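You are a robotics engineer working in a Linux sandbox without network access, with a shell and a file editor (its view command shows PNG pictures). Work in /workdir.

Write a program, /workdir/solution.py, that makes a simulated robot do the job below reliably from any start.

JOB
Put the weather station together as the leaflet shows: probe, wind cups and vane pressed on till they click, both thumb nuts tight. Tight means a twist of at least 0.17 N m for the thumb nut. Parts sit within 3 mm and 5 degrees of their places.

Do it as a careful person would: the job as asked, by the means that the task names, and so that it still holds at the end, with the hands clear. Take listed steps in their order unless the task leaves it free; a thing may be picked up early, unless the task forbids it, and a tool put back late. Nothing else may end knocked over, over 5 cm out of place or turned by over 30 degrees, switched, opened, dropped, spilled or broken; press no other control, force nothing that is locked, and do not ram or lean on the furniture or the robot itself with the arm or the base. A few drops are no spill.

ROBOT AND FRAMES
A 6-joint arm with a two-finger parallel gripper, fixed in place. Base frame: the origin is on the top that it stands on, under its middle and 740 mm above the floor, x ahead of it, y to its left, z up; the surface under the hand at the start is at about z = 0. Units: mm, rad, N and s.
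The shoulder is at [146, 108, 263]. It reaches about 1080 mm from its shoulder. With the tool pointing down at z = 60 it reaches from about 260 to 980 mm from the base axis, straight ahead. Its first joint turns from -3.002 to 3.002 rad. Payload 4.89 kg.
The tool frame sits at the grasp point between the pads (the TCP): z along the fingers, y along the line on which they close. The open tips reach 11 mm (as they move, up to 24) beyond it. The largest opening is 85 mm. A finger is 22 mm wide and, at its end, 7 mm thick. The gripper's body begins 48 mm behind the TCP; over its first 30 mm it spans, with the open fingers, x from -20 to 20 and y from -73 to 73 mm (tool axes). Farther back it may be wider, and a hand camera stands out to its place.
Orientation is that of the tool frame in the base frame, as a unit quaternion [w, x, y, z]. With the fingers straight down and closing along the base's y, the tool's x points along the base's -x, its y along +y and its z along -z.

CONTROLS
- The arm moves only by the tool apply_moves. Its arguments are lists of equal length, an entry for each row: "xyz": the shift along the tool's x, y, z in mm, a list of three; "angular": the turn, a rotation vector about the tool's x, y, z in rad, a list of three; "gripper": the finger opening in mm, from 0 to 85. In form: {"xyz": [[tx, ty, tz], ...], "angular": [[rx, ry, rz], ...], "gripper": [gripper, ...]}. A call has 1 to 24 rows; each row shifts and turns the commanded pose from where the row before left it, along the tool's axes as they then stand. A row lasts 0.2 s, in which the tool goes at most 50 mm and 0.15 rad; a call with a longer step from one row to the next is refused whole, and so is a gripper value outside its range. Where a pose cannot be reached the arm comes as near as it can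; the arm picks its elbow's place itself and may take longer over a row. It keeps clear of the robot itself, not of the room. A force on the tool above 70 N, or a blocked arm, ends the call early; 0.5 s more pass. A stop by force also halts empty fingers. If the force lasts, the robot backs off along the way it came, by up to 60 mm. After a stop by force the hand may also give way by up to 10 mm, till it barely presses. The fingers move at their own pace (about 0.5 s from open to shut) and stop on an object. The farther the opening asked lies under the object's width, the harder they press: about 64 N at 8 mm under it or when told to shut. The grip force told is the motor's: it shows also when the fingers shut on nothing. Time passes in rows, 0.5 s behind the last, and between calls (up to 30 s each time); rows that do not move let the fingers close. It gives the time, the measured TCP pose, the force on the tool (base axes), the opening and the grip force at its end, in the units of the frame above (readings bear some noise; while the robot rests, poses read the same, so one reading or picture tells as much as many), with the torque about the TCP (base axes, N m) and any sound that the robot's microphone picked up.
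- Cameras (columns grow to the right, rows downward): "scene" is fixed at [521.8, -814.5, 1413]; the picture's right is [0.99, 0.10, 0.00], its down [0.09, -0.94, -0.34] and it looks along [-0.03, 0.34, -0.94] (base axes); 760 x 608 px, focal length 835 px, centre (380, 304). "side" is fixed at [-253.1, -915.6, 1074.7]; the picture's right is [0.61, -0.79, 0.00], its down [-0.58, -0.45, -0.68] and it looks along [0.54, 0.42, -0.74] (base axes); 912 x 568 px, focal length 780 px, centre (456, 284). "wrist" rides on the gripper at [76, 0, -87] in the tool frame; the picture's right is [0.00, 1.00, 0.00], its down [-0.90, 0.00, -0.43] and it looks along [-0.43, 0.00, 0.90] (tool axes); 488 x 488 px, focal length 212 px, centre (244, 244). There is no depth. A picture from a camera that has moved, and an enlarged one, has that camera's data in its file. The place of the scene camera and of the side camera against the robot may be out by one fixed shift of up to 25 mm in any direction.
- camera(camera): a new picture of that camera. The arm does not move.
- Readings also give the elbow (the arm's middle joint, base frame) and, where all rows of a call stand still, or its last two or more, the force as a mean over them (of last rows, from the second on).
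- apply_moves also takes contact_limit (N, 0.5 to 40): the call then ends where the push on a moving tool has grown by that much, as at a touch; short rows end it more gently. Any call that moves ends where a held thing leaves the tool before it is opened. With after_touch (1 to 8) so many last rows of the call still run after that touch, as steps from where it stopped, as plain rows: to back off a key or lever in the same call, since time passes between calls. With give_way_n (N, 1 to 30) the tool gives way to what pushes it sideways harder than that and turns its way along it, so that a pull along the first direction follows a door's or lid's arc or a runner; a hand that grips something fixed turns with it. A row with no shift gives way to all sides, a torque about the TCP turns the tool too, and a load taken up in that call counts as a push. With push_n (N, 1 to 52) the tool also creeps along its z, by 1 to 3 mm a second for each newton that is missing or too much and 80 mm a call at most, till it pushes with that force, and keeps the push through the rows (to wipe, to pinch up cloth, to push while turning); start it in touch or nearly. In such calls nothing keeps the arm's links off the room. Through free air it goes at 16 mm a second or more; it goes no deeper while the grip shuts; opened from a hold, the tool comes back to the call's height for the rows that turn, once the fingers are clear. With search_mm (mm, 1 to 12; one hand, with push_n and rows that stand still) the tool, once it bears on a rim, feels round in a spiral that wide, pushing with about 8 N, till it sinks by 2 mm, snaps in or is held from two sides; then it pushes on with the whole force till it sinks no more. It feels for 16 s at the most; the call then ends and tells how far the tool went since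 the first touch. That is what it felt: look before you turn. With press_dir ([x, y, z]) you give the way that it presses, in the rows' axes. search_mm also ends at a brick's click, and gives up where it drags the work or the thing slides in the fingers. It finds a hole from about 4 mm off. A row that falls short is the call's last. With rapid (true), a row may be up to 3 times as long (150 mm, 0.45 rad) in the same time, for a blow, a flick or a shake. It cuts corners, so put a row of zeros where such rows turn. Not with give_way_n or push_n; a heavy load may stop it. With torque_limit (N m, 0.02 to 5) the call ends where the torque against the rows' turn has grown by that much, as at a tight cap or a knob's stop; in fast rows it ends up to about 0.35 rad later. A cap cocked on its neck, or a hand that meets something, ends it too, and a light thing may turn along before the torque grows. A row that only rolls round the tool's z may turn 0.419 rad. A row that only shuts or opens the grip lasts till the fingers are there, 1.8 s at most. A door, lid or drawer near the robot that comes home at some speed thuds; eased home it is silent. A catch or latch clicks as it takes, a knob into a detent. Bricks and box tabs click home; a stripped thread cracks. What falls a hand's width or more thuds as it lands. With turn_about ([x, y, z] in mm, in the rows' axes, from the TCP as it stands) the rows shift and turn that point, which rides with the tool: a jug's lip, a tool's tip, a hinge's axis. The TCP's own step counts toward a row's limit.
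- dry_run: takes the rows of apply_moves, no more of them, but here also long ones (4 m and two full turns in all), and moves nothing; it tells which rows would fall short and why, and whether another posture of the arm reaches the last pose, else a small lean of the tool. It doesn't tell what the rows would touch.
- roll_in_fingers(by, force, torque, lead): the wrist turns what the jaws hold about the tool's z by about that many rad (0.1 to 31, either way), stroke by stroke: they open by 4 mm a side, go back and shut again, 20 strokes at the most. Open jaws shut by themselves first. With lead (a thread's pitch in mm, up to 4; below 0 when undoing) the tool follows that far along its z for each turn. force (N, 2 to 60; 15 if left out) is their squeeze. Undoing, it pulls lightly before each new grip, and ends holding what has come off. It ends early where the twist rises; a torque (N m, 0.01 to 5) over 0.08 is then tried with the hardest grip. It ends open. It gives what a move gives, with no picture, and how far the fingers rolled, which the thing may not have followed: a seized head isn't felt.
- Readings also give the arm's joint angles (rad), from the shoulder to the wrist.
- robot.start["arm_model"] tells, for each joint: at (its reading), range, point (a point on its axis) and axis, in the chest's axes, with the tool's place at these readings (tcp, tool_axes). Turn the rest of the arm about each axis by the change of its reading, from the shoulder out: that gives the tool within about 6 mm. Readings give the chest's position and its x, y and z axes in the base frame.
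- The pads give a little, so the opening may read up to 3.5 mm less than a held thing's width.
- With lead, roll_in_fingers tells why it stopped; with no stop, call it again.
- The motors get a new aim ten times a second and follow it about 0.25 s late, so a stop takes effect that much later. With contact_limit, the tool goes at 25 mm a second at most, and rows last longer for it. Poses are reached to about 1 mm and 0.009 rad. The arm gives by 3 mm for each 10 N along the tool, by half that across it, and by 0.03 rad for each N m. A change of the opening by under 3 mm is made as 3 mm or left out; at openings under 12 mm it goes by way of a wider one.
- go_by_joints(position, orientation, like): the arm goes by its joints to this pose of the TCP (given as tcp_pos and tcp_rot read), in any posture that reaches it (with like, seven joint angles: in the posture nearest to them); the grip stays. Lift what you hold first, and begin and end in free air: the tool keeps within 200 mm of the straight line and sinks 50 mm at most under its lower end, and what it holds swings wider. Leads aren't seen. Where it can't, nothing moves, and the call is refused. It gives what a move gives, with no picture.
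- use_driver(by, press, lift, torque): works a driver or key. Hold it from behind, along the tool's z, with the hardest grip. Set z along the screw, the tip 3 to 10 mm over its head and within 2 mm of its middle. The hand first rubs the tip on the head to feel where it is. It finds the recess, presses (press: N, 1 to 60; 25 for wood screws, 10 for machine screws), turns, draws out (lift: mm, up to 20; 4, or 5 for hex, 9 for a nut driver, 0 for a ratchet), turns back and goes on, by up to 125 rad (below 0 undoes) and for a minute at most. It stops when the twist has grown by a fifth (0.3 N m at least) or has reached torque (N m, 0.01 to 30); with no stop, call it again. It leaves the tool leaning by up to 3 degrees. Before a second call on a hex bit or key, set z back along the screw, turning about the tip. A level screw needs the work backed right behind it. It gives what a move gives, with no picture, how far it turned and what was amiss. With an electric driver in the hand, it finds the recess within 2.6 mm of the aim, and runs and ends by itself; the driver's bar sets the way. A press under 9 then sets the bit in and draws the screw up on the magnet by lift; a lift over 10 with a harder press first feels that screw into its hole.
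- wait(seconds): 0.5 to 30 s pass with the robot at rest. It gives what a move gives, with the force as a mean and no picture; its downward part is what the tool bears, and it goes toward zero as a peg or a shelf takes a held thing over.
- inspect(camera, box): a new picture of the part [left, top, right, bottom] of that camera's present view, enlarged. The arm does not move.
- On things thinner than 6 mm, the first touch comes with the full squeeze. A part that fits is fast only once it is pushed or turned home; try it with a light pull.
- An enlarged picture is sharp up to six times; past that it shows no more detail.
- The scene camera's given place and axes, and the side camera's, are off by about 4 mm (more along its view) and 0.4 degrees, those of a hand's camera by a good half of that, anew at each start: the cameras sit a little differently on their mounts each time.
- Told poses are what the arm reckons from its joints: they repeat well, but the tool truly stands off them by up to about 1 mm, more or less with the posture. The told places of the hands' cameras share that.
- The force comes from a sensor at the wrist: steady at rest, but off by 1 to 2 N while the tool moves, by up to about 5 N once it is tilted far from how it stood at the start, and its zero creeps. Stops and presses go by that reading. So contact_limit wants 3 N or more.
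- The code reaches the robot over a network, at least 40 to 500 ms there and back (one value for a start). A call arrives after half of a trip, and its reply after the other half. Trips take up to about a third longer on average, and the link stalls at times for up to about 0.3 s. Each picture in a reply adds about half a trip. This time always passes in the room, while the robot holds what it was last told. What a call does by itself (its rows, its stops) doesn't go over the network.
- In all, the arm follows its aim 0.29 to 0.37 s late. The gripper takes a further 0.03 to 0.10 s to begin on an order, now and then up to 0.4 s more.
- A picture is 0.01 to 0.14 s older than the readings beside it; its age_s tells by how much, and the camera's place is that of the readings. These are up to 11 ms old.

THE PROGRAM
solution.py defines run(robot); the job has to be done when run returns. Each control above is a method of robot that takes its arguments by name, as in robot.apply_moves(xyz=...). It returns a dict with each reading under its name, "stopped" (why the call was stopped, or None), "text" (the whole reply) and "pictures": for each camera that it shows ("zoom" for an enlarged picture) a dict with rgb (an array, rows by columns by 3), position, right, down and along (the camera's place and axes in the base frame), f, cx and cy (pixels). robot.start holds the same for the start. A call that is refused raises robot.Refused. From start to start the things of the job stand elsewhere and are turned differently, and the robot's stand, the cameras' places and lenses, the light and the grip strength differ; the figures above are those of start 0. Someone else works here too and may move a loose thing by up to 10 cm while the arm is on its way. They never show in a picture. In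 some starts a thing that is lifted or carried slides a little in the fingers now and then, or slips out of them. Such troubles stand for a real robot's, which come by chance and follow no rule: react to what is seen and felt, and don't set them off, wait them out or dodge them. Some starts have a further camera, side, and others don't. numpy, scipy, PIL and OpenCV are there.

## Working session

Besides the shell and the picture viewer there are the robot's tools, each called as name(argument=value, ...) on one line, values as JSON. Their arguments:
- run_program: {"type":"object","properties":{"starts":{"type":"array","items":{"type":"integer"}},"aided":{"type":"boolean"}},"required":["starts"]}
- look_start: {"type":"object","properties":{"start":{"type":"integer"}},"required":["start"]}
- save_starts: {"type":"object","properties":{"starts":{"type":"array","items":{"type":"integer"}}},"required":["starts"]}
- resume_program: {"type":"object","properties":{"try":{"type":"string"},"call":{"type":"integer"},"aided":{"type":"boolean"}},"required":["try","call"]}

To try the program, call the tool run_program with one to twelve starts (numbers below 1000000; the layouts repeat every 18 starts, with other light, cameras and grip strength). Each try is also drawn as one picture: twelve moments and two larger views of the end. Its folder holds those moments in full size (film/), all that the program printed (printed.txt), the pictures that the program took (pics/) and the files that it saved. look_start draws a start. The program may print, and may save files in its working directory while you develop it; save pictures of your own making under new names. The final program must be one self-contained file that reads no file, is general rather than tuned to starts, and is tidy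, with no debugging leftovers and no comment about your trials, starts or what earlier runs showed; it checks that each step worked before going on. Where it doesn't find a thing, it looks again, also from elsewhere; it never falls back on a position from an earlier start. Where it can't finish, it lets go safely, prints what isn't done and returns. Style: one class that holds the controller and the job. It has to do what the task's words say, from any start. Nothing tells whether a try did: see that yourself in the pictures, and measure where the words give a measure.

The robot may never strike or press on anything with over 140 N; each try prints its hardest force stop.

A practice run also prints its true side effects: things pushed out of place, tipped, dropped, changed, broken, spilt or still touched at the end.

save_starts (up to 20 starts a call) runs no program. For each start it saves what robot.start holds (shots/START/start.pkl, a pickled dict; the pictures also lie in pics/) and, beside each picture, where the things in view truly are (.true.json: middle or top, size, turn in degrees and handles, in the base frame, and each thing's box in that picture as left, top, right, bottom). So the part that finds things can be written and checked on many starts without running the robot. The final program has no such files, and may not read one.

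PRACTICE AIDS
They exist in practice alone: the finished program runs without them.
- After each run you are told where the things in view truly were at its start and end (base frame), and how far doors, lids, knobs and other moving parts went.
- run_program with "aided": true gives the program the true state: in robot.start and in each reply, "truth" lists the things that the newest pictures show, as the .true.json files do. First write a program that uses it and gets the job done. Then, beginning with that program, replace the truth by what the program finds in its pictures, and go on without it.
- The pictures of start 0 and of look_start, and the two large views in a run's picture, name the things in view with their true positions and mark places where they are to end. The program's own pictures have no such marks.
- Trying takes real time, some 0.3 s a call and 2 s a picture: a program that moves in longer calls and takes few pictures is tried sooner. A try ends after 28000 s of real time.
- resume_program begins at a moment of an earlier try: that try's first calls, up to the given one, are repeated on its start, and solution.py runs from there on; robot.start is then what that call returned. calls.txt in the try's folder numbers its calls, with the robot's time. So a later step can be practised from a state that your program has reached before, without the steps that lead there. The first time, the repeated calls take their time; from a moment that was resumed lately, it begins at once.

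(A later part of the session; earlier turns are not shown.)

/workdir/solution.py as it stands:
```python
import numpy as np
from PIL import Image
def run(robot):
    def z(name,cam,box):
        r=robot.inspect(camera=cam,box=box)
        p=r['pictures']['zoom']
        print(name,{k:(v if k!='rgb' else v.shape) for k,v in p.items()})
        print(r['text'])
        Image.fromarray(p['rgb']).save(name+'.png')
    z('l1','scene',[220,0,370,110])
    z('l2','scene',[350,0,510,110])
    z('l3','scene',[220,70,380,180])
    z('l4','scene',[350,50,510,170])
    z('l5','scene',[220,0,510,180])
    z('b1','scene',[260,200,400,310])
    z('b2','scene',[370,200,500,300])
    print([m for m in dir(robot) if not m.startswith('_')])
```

View /workdir/dev/view/a.png

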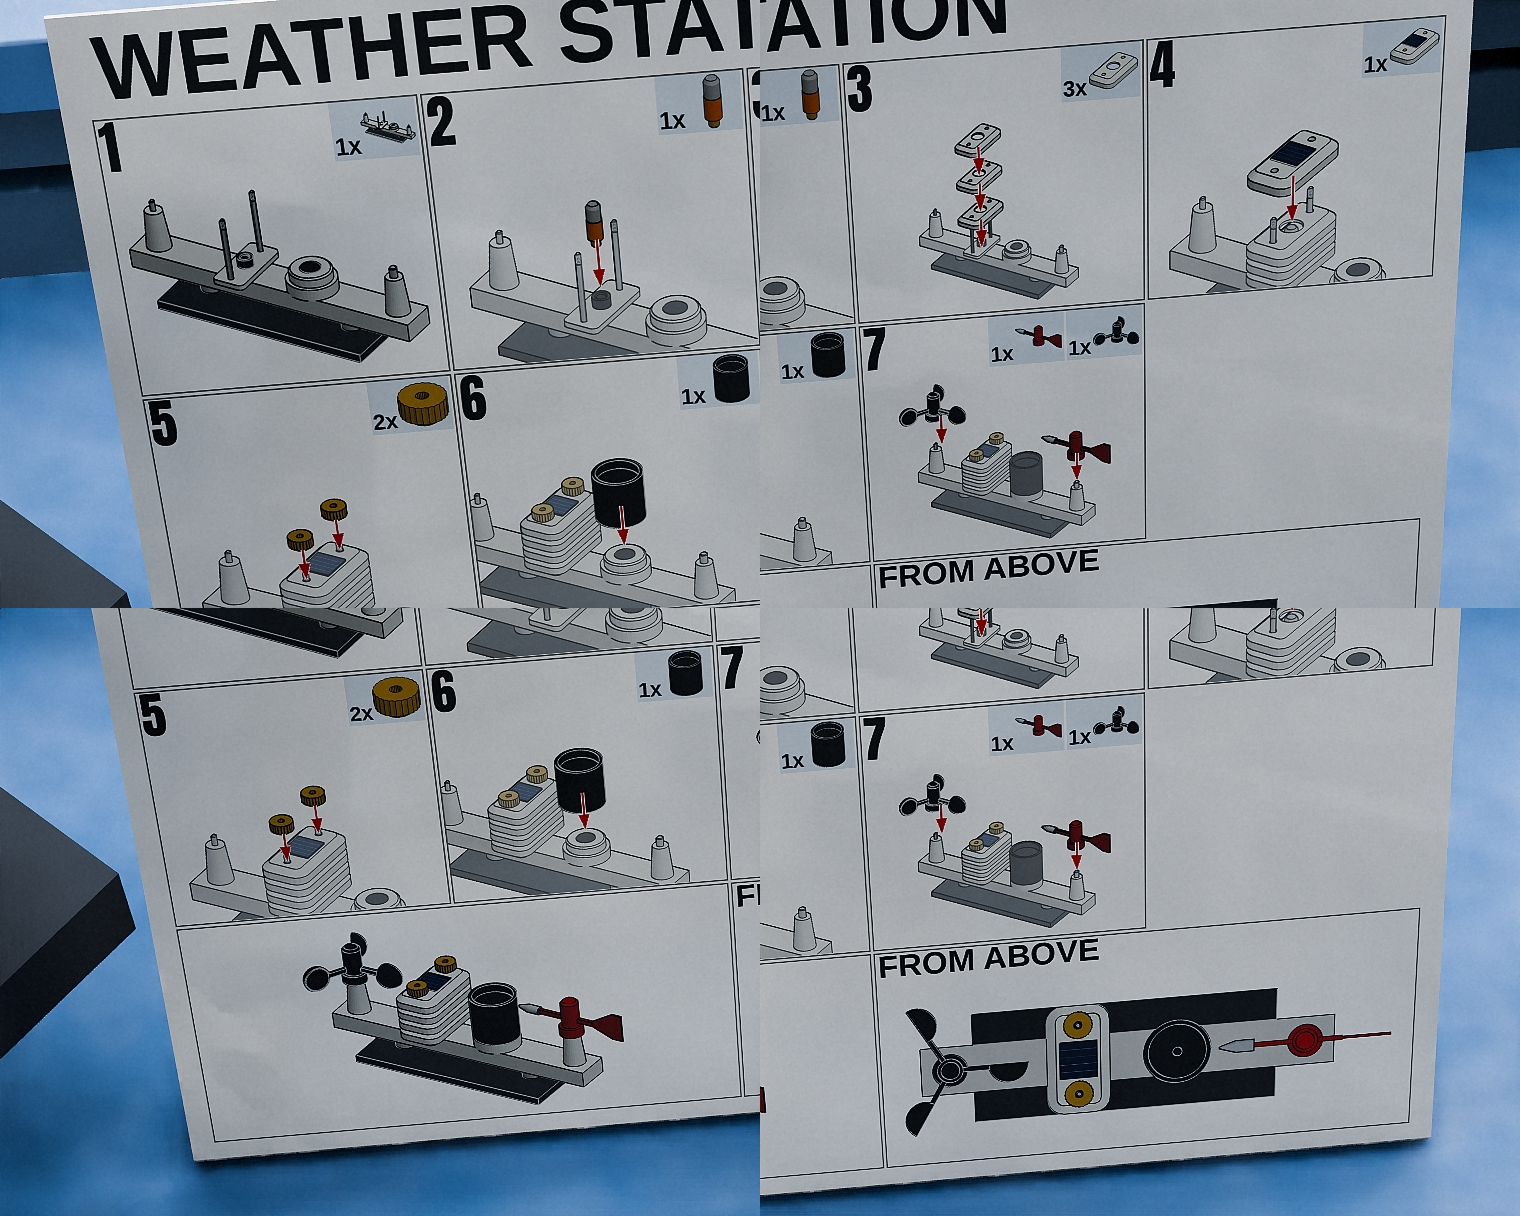

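View /workdir/dev/view/b.png

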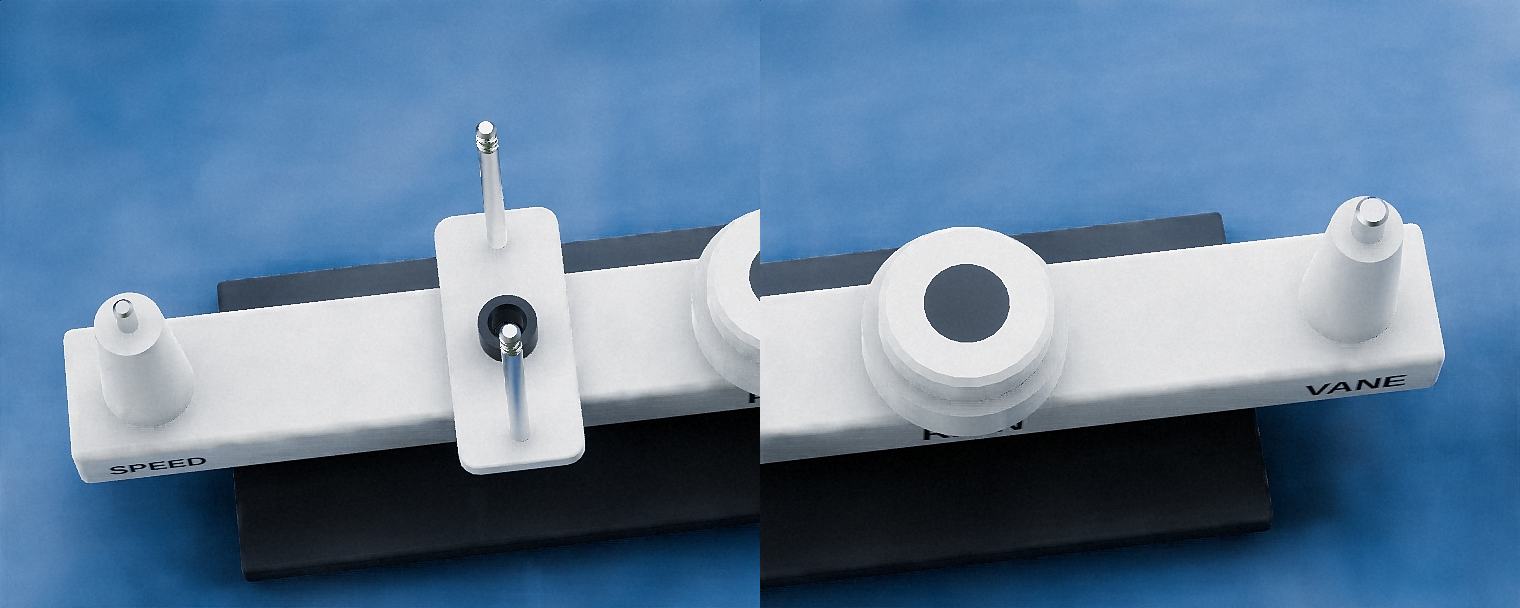

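View /workdir/runs/002_start4/pics/000_side.png

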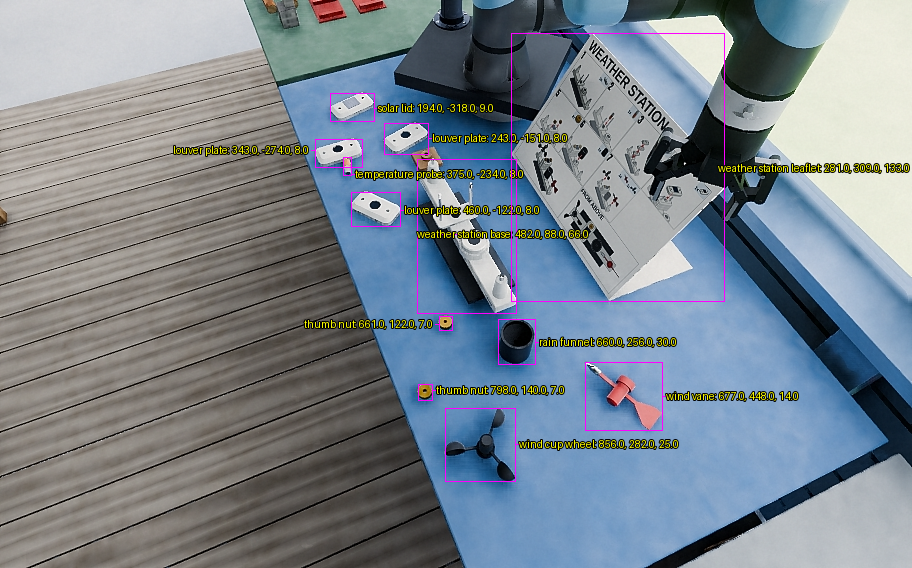

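```bash
cd /workdir; cat > dev/lib0.py <<'EOF'
import numpy as np, pickle, time
from scipy.spatial.transform import Rotation as Rot
R0=np.diag([-1.,1,-1])
def rz(a): return Rot.from_rotvec([0,0,a]).as_matrix()
def ry(a): return Rot.from_rotvec([0,a,0]).as_matrix()
def rx(a): return Rot.from_rotvec([a,0,0]).as_matrix()
def down(yaw,pitch=0): return rz(yaw)@ry(pitch)@R0
CAM=np.array([76.,0,-87])
class X:
    def __init__(s,robot):
        s.r=robot; s.take(robot.start); s.g=85.; s.log=[]
        s.truth=robot.start.get('truth')
    def take(s,d):
        s.d=d; s.p=np.array(d['tcp_pos'],float); w,x,y,z=d['tcp_rot']; s.R=Rot.from_quat([x,y,z,w]).as_matrix()
        return d
    def rows(s,p,R,step=50,ang=.149):
        rv=Rot.from_matrix(s.R.T@R).as_rotvec(); dp=np.array(p,float)-s.p
        n=max(1,int(np.ceil(max(np.linalg.norm(dp)/(step-.1),np.linalg.norm(rv)/ang))))
        xyz=[];an=[];Rc=s.R
        for i in range(n):
            xyz.append((Rc.T@dp/n).tolist()); an.append((rv/n).tolist()); Rc=Rc@Rot.from_rotvec(rv/n).as_matrix()
        return xyz,an
    def go(s,p,R=None,g=None,step=50,verbose=False,**kw):
        if R is None: R=s.R
        if g is not None: s.g=g
        xyz,an=s.rows(p,R,step)
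        for i in range(0,len(xyz),24):
            t=time.time()
            d=s.take(s.r.apply_moves(xyz=xyz[i:i+24],angular=an[i:i+24],gripper=[s.g]*len(xyz[i:i+24]),**kw))
            if d['stopped']: break
        print('go',np.round(p,1),'err',np.round(s.p-p,2),np.round(Rot.from_matrix(s.R@R.T).as_rotvec(),4),'F',d['ft_force'],'w',d['gripper_width'],d['stopped'],'t',d['t'],list(d.get('pictures',{})),round(time.time()-t,1))
        if verbose: print(d['text'])
        return d
    def grip(s,g,n=1):
        s.g=g
        d=s.take(s.r.apply_moves(xyz=[[0,0,0]]*n,angular=[[0,0,0]]*n,gripper=[g]*n))
        print('grip',g,d['gripper_width'],d['gripper_force'],d['ft_force'],d['stopped'])
        return d
    def zoom(s,name,P,rad,cam='wrist',ref=None):
        if cam=='wrist':
            pos=s.p+s.R@CAM; A=s.R@np.array([[0,1,0],[-.9026,0,-.4305],[-.4305,0,.9026]]).T; f=211.6;cx=cy=244;W=H=488
        else:
            c=s.r.start['pictures'][cam]; pos=c['position']; A=np.array([c['right'],c['down'],c['along']]).T; f=c['f'];cx=c['cx'];cy=c['cy'];H,W=c['rgb'].shape[:2]
        v=A.T@(np.array(P,float)-pos); u=cx+f*v[0]/v[2]; w=cy+f*v[1]/v[2]; h=max(f*rad/v[2],H/12)
        box=[int(max(0,u-h)),int(max(0,w-h)),int(min(W,u+h)),int(min(H,w+h))]
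        d=s.r.inspect(camera=cam,box=box); pic=dict(d['pictures']['zoom']); pic.update(name=name,p=s.p.copy(),R=s.R.copy(),w=s.d['gripper_width'],q=s.d['joint angles'],cam=cam,box=box)
        s.log.append(pic); return pic
    def view(s,name,P,rad,dist,yaw,pitch=0,off=0.):
        """camera ray to P lies `off` rad from the tool's z (toward the TCP)"""
        R=down(yaw,pitch); ray=R@np.array([-np.sin(off),0,np.cos(off)])
        s.go(np.array(P)-dist*ray-R@CAM,R)
        return s.zoom(name,P,rad)
    def save(s):
        pickle.dump(s.log,open('log.pkl','wb'))
    def thing(s,n,k=0):
        T=s.truth
        if isinstance(T,dict): T=T['things']
        return [t for t in T if n in t['name']][k]
EOF
cat > dev/e1.py <<'EOF'
def run(robot):
    s=X(robot)
    print(s.truth if not isinstance(s.truth,list) else s.truth[:2])
    try:
        d=s.go([480,-250,282],down(0),verbose=True)
        print({k:v for k,v in d.items() if k not in('pictures','text','truth')})
        B=np.array([503.,-250,0])
        for yaw in (0,1.2,-1.2,-2.6):
            s.view('st',B+[-40,0,80],60,220,yaw,0,0.2)
        s.view('rain',B+[45,0,70],45,200,-1.57,0,0.2)
        s.view('vpin',B+[155,0,90],35,180,-1.57,0,0.2)
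        s.view('spin',B+[-155,0,90],35,180,-1.57,0,0.2)
        s.go([480,-330,260],down(0))
        s.go([480,-330,260],down(1.57,-0.6))
        s.view('side',B+[-40,0,80],70,240,1.57,-0.75,0.45)
        s.zoom('sideall',B+[0,0,60],200)
        s.view('side',B+[45,0,60],50,240,1.57,-0.75,0.45)
        s.view('side',B+[155,0,75],45,220,1.57,-0.75,0.45)
        s.view('side',B+[-155,0,75],45,220,1.57,-0.75,0.45)
        s.go([400,-330,260],down(0))
        for n,P,rad in [('plate',[238,-333,8],60),('lid',[338,-370,9],60),('probe',[96,-292,8],35),('holder',[250,-210,12],45),('nut',[575,-434,7],20),('wheel',[756,-392,25],75),('funnel',[812,-251,30],50),('vane',[908,-117,14],85)]:
            P=np.array(P,float); az=np.arctan2(P[1],P[0]-60)
            s.go([s.p[0],s.p[1],200]); s.go([P[0]-30*np.cos(az),P[1]-30*np.sin(az),200],down(az))
            if n!='vane': s.view(n,P,rad,190,az,0,0.0)
            s.view(n,P,rad,190,az,0,0.45)
            if n in('probe','holder'): s.view(n,P,rad,170,az-1.57,0,0.5)
            else: s.view(n,P,rad,190,az,-0.6,0.45)
            s.go([s.p[0],s.p[1],200],down(az))
    finally: s.save()
EOF
cat dev/lib0.py dev/e1.py > solution.py
```

```text
(no output)
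```

run_program(starts=[0], aided=true)

```text
start 0: the program ran to its end; ended at 151 s after 97 calls; force stops 0; side effects: none; picture: runs/004_start0/film.png
truly, at the start (base frame, mm): weather station base middle [503.0, -250.0, 66.0], turned 0.0 degrees; louver plate middle [368.0, -141.0, 8.0], turned 107.0 degrees; louver plate middle [238.0, -333.0, 8.0], turned 13.0 degrees; louver plate middle [126.0, -351.0, 8.0], turned 126.0 degrees; solar lid middle [338.0, -370.0, 9.0], turned 165.0 degrees; rain funnel middle [812.0, -251.0, 30.0], turned 124.0 degrees; temperature probe middle [96.0, -292.0, 8.0], turned -34.0 degrees; thumb nut middle [481.0, -134.0, 7.0], turned -12.0 degrees; thumb nut middle [575.0, -434.0, 7.0], turned -162.0 degrees; wind cup wheel middle [756.0, -392.0, 25.0], turned 178.0 degrees; wind vane middle [908.0, -117.0, 14.0], turned 15.0 degrees; weather station leaflet middle [553.0, 37.0, 133.0], turned -7.0 degrees; probe holder middle [250.0, -210.0, 12.0], turned 0.0 degrees
truly, at the end (base frame, mm): weather station base middle [503.0, -250.0, 66.0], turned 0.0 degrees; louver plate middle [368.0, -141.0, 8.0], turned 107.0 degrees; louver plate middle [238.0, -333.0, 8.0], turned 13.0 degrees; louver plate middle [126.0, -351.0, 8.0], turned 126.0 degrees; solar lid middle [338.0, -370.0, 9.0], turned 165.0 degrees; rain funnel middle [812.0, -251.0, 30.0], turned 124.0 degrees; temperature probe middle [96.0, -292.0, 8.0], turned -34.0 degrees; thumb nut middle [481.0, -134.0, 7.0], turned -12.0 degrees; thumb nut middle [575.0, -434.0, 7.0], turned -162.0 degrees; wind cup wheel middle [756.0, -392.0, 25.0], turned 178.0 degrees; wind vane middle [908.0, -117.0, 14.0], turned 15.0 degrees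; weather station leaflet middle [553.0, 37.0, 133.0], turned -7.0 degrees
5.1 None t 105.8 [] 1.5
go [ 633.1 -483.   110. ] err [ 1.08 -0.22  1.3 ] [ 0.0024 -0.0051  0.0061] F [-0.5, 0.6, 1.0] w 85.1 None t 107.4 [] 0.9
go [ 569.9 -429.7   91.1] err [-0.22 -0.28  0.32] [-0.0033 -0.0031 -0.0021] F [0.3, 0.0, 0.7] w 85.1 None t 109.6 [] 1.1
go [ 534.5 -399.9   72.6] err [-0.    0.17 -0.55] [-0.0009  0.006  -0.0016] F [1.3, -0.5, 1.5] w 85.1 None t 112.3 [] 1.3
go [ 534.5 -399.7  200. ] err [-0.4  0.3  0.5] [-0.0007 -0.0019 -0.0021] F [0.1, 0.1, 0.4] w 85.1 None t 115.1 [] 1.5
go [ 534.1 -399.4  200. ] err [ 0.1 -0.1  0. ] [0. 0. 0.] F [0.0, 0.3, 0.4] w 85.1 None t 116.3 [] 1.0
go [ 729.9 -377.3  200. ] err [-0.26  0.98  0.5 ] [ 0.0029 -0.0049  0.0055] F [-0.2, -0.1, 0.6] w 85.1 None t 118.3 [] 1.2
go [ 822.2 -429.3  128. ] err [-0.72 -0.6   0.4 ] [ 0.0044  0.0009 -0.0027] F [0.0, 0.2, 0.5] w 85.1 None t 119.9 [] 0.9
go [ 750.2 -388.7  109.1] err [ 0.49 -0.06 -0.28] [-0.0029 -0.0034 -0.0027] F [0.5, 0.0, 0.5] w 85.1 None t 122.2 [] 1.0
go [ 709.9 -366.    90.6] err [-0.15 -0.49 -0.35] [-0.0043  0.0047 -0.0033] F [1.2, -0.6, 1.3] w 85.1 None t 124.6 [] 1.1
go [ 709.7 -366.5  200. ] err [0.  0.3 0.4] [ 0.0039 -0.001   0.0055] F [0.1, -0.1, 0.2] w 85.1 None t 127.2 [] 1.3
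go [ 709.7 -366.2  200. ] err [ 0.  -0.1 -0.1] [0. 0. 0.] F [0.0, 0.1, 0.2] w 85.1 None t 128.5 [] 0.7
go [ 783.5 -241.5  200. ] err [-0.14 -1.5  -0.3 ] [-0.0043 -0.0013 -0.0012] F [0.2, 0.0, 0.2] w 85.1 None t 131.0 [] 1.3
go [ 884.1 -275.1  133. ] err [ 0.81  1.46 -0.6 ] [ 0.0039 -0.0006 -0.0012] F [-0.2, 0.2, 0.6] w 85.1 None t 133.4 [] 1.7
go [ 805.7 -248.9  114.1] err [-1.1  -0.7   0.72] [ 0.0013 -0.0043 -0.0012] F [0.4, 0.2, 0.6] w 85.1 None t 135.5 [] 0.9
go [ 761.8 -234.2   95.6] err [0.04 0.03 0.05] [-0.0024  0.0043  0.0059] F [0.4, -0.6, 1.5] w 85.1 None t 138.1 [] 1.1
go [ 761.8 -234.2  200. ] err [ 0.2 -0.1 -0.1] [ 0.0017 -0.0023 -0.0012] F [0.1, 0.1, 0.2] w 85.1 None t 141.1 [] 1.3
go [ 762.  -234.3  200. ] err [ 0.  -0.1 -0.4] [0. 0. 0.] F [0.1, 0.0, 0.2] w 85.1 None t 142.3 [] 0.7
go [ 878.3 -112.9  200. ] err [ 0.42  0.6  -1.  ] [-0.0073  0.0105 -0.0029] F [-0.1, 0.3, 0.2] w 85.1 None t 144.1 [] 1.0
go [ 901.4 -116.1   98.1] err [0.58 0.49 0.92] [ 0.0057 -0.0044  0.007 ] F [0.0, 0.0, 0.7] w 85.1 None t 145.7 [] 0.9
go [ 855.5 -109.8   79.6] err [-0.24 -0.04  0.25] [ 0.0008 -0.0004 -0.0009] F [0.5, -0.4, 1.5] w 85.1 None t 148.4 [] 1.2
go [ 855.3 -109.8  200. ] err [ 0.  -0.2 -0.2] [ 0.0017 -0.0041 -0.0029] F [0.3, 0.2, 0.3] w 85.1 None t 151.2 [] 1.3
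```

```bash
cd /workdir; head -32 runs/004_start0/printed.txt | cut -c1-400; cat > dev/mont.py <<'EOF'
import sys,pickle,numpy as np,cv2
def mont(ims,path,cols=3,size=None,labels=None):
    if size: ims=[cv2.resize(i,(size,int(size*i.shape[0]/i.shape[1])),interpolation=cv2.INTER_AREA if size<i.shape[1] else cv2.INTER_CUBIC) for i in ims]
    h=max(i.shape[0] for i in ims); w=max(i.shape[1] for i in ims)
    rows=(len(ims)+cols-1)//cols
    M=np.zeros((rows*h,min(cols,len(ims))*w,3),np.uint8)
    for k,i in enumerate(ims):
        i=np.ascontiguousarray(i).copy()
        if labels: cv2.putText(i,str(labels[k]),(4,14),0,.5,(255,255,0),1)
        M[(k//cols)*h:(k//cols)*h+i.shape[0],(k%cols)*w:(k%cols)*w+i.shape[1]]=i
    cv2.imwrite(path,M[...,::-1])
if __name__=='__main__':
    L=pickle.load(open(sys.argv[1]+'/log.pkl','rb')); a,b=int(sys.argv[2]),int(sys.argv[3])
    idx=range(a,min(b,len(L)))
    mont([L[i]['rgb'] for i in idx],'/workdir/dev/view/a.png',int(sys.argv[4]) if len(sys.argv)>4 else 4,size=int(sys.argv[5]) if len(sys.argv)>5 else None,labels=[f"{i} {L[i]['name']}" for i in idx])
    print(len(L))
EOF
python3 dev/mont.py runs/004_start0 0 12
```

```text
[{'name': 'weather station base', 'centre': [503.0, -250.0, 66.0], 'size': [355.0, 100.0, 131.0], 'yaw': 0.0, 'tilt': 0, 'foot_top_z': [0.0, 131.0]}, {'name': 'louver plate', 'centre': [368.0, -141.0, 8.0], 'size': [54.0, 100.0, 16.0], 'yaw': 107.0, 'tilt': 0, 'foot_top_z': [0.0, 16.0]}]
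go [ 480 -250  282] err [-0.2 -0.7 -0.7] [ 0.004 -0.002  0.002] F [0.0, 0.5, -0.3] w 85.1 None t 1.2 [] 0.7
t: 1.2
tcp_pos: [479.8, -250.7, 281.3]
tcp_rot: [0.001, -0.001, 1.0, 0.002]
ft_force: [0.0, 0.5, -0.3]
torque: [-0.07, -0.02, 0.02]
gripper_width: 85.1
gripper_force: 0.1
joint angles: [-0.817, 0.033, 0.0, 1.969, 2.002, 1.567, -0.819]
elbow: [74.9, -6.0, 688.0]
joints allow a turn about the tool's z of: [3.84, -2.094]
chest position: [0.1, 0.2, 263.0]
chest axes: [[1.0, -0.0001, 0.0], [0.0001, 1.0, 0.0], [0.0, 0.0, 1.0]]
{'stopped': None, 't': 1.2, 'tcp_pos': [479.8, -250.7, 281.3], 'tcp_rot': [0.001, -0.001, 1.0, 0.002], 'ft_force': [0.0, 0.5, -0.3], 'torque': [-0.07, -0.02, 0.02], 'gripper_width': 85.1, 'gripper_force': 0.1, 'joint angles': [-0.817, 0.033, 0.0, 1.969, 2.002, 1.567, -0.819], 'elbow': [74.9, -6.0, 688.0], "joints allow a turn about the tool's z of": [3.84, -2.094], 'chest position': [0.1, 0.2, 263
go [ 495.3 -250.   208.6] err [ 0.01  0.2  -0.01] [-0.006  0.006 -0.006] F [0.0, 0.1, 0.4] w 85.1 None t 2.6 [] 0.8
go [ 474.7 -219.9  208.6] err [0.1  0.1  0.29] [-0.0033 -0.0023  0.0038] F [0.2, -0.2, -0.1] w 85.1 None t 6.2 [] 1.6
go [ 474.7 -280.1  208.6] err [-0.   -0.5   0.19] [ 0.0061 -0.0017 -0.0038] F [0.0, 0.8, 0.2] w 85.1 None t 11.2 [] 2.3
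go [ 435.3 -266.6  208.6] err [-0.33  0.15  0.49] [ 0.0011 -0.0039  0.0051] F [0.5, 0.3, 0.0] w 85.1 None t 14.9 [] 1.6
go [ 548.  -286.3  179. ] err [-0.23 -0.23 -0.91] [-0.      0.0057 -0.0036] F [-0.5, 0.2, 0.2] w 85.1 None t 18.0 [] 1.5
go [ 658.  -290.2  179.4] err [0.37 0.74 0.19] [0.0014 0.0014 0.002 ] F [-0.4, 0.1, 0.1] w 85.1 None t 20.3 [] 1.1
go [ 348.  -290.2  179.4] err [-0.03 -0.46 -1.11] [ 0.     -0.0057  0.002 ] F [0.2, 0.1, -0.2] w 85.1 None t 23.3 [] 1.5
go [ 480 -330  260] err [0.2 0.  0.3] [-0.008  0.006  0.002] F [-0.1, 0.1, -0.2] w 85.1 None t 27.1 [] 1.9
go [ 480 -330  260] err [-0.1  0.   0.9] [ 0.0019 -0.0024 -0.0059] F [-0.9, 0.9, -0.3] w 85.1 None t 30.6 [] 2.0
go [ 462.9 -358.8  155.1] err [ 0.29  0.38 -0.91] [ 0.0018 -0.0018  0.0016] F [-0.7, 0.9, -0.4] w 85.1 None t 32.2 [] 1.2
go [ 547.9 -358.8  135.1] err [-0.41 -0.72 -0.11] [ 0.0018 -0.0018  0.0016] F [-1.4, 0.8, -0.6] w 85.1 None t 35.7 [] 1.3
go [ 657.9 -340.1  142.9] err [0.17 0.84 0.43] [-0.0018  0.0045  0.001 ] F [-1.2, 0.9, -0.6] w 85.1 None t 38.0 [] 1.0
go [ 347.9 -340.1  142.9] err [-0.13 -0.36 -1.07] [ 0.0005 -0.0047 -0.0026] F [-0.8, 0.5, -0.5] w 85.1 None t 41.1 [] 1.4
go [ 400 -330  260] err [0.4 0.3 0.8] [0.002 0.    0.   ] F [0.0, -0.2, -0.1] w 85.1 None t 45.2 [] 2.1
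go [ 400.4 -329.7  200. ] err [-0.2 -0.2 -0.8] [ 0.002 -0.     0.002] F [0.1, 0.2, 0.4] w 85.1 None t 46.6 [] 0.8
go [ 223.9 -306.5  200. ] err [0.04 0.74 0.5 ] [-0.0055 -0.0014  0.0004] F [0.4, 0.1, 0.3] w 85.1 None t 49.3 [] 1.7
go [ 273.8 -400.   111. ] err [-0.33  0.63 -0.6 ] [0.001  0.0017 0.0022] F [-0.4, 0.0, 0.8] w 85.1 None t 51.7 [] 1.3
35
```

View /workdir/dev/view/a.png

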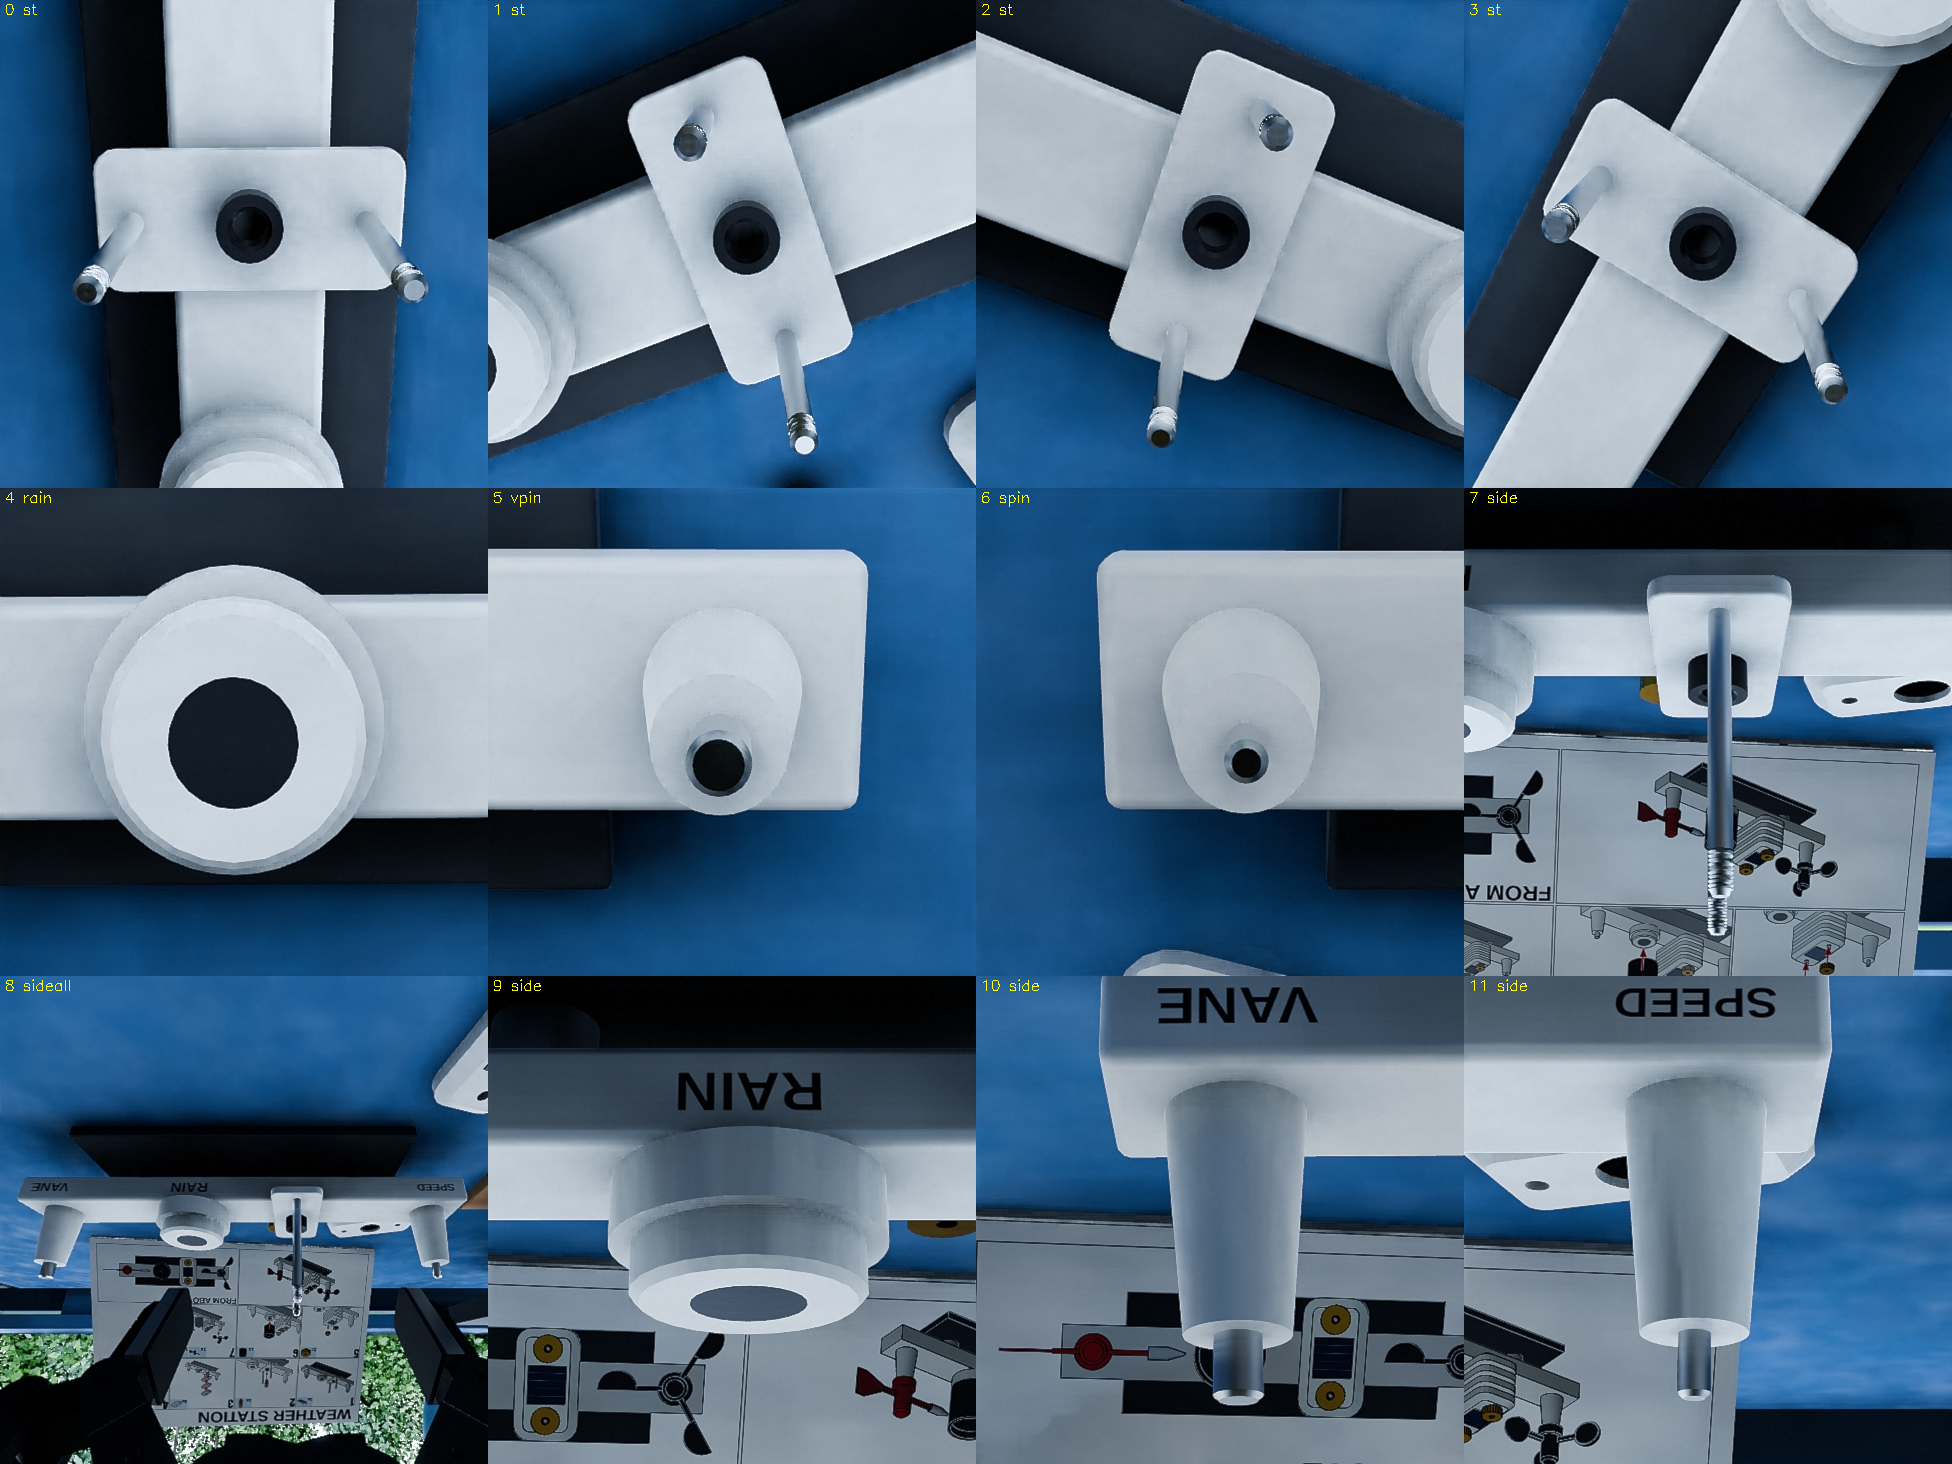

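```bash
cd /workdir; python3 dev/mont.py runs/004_start0 12 24; cp dev/view/a.png dev/view/b.png; python3 dev/mont.py runs/004_start0 24 36
```

```text
35
35
```

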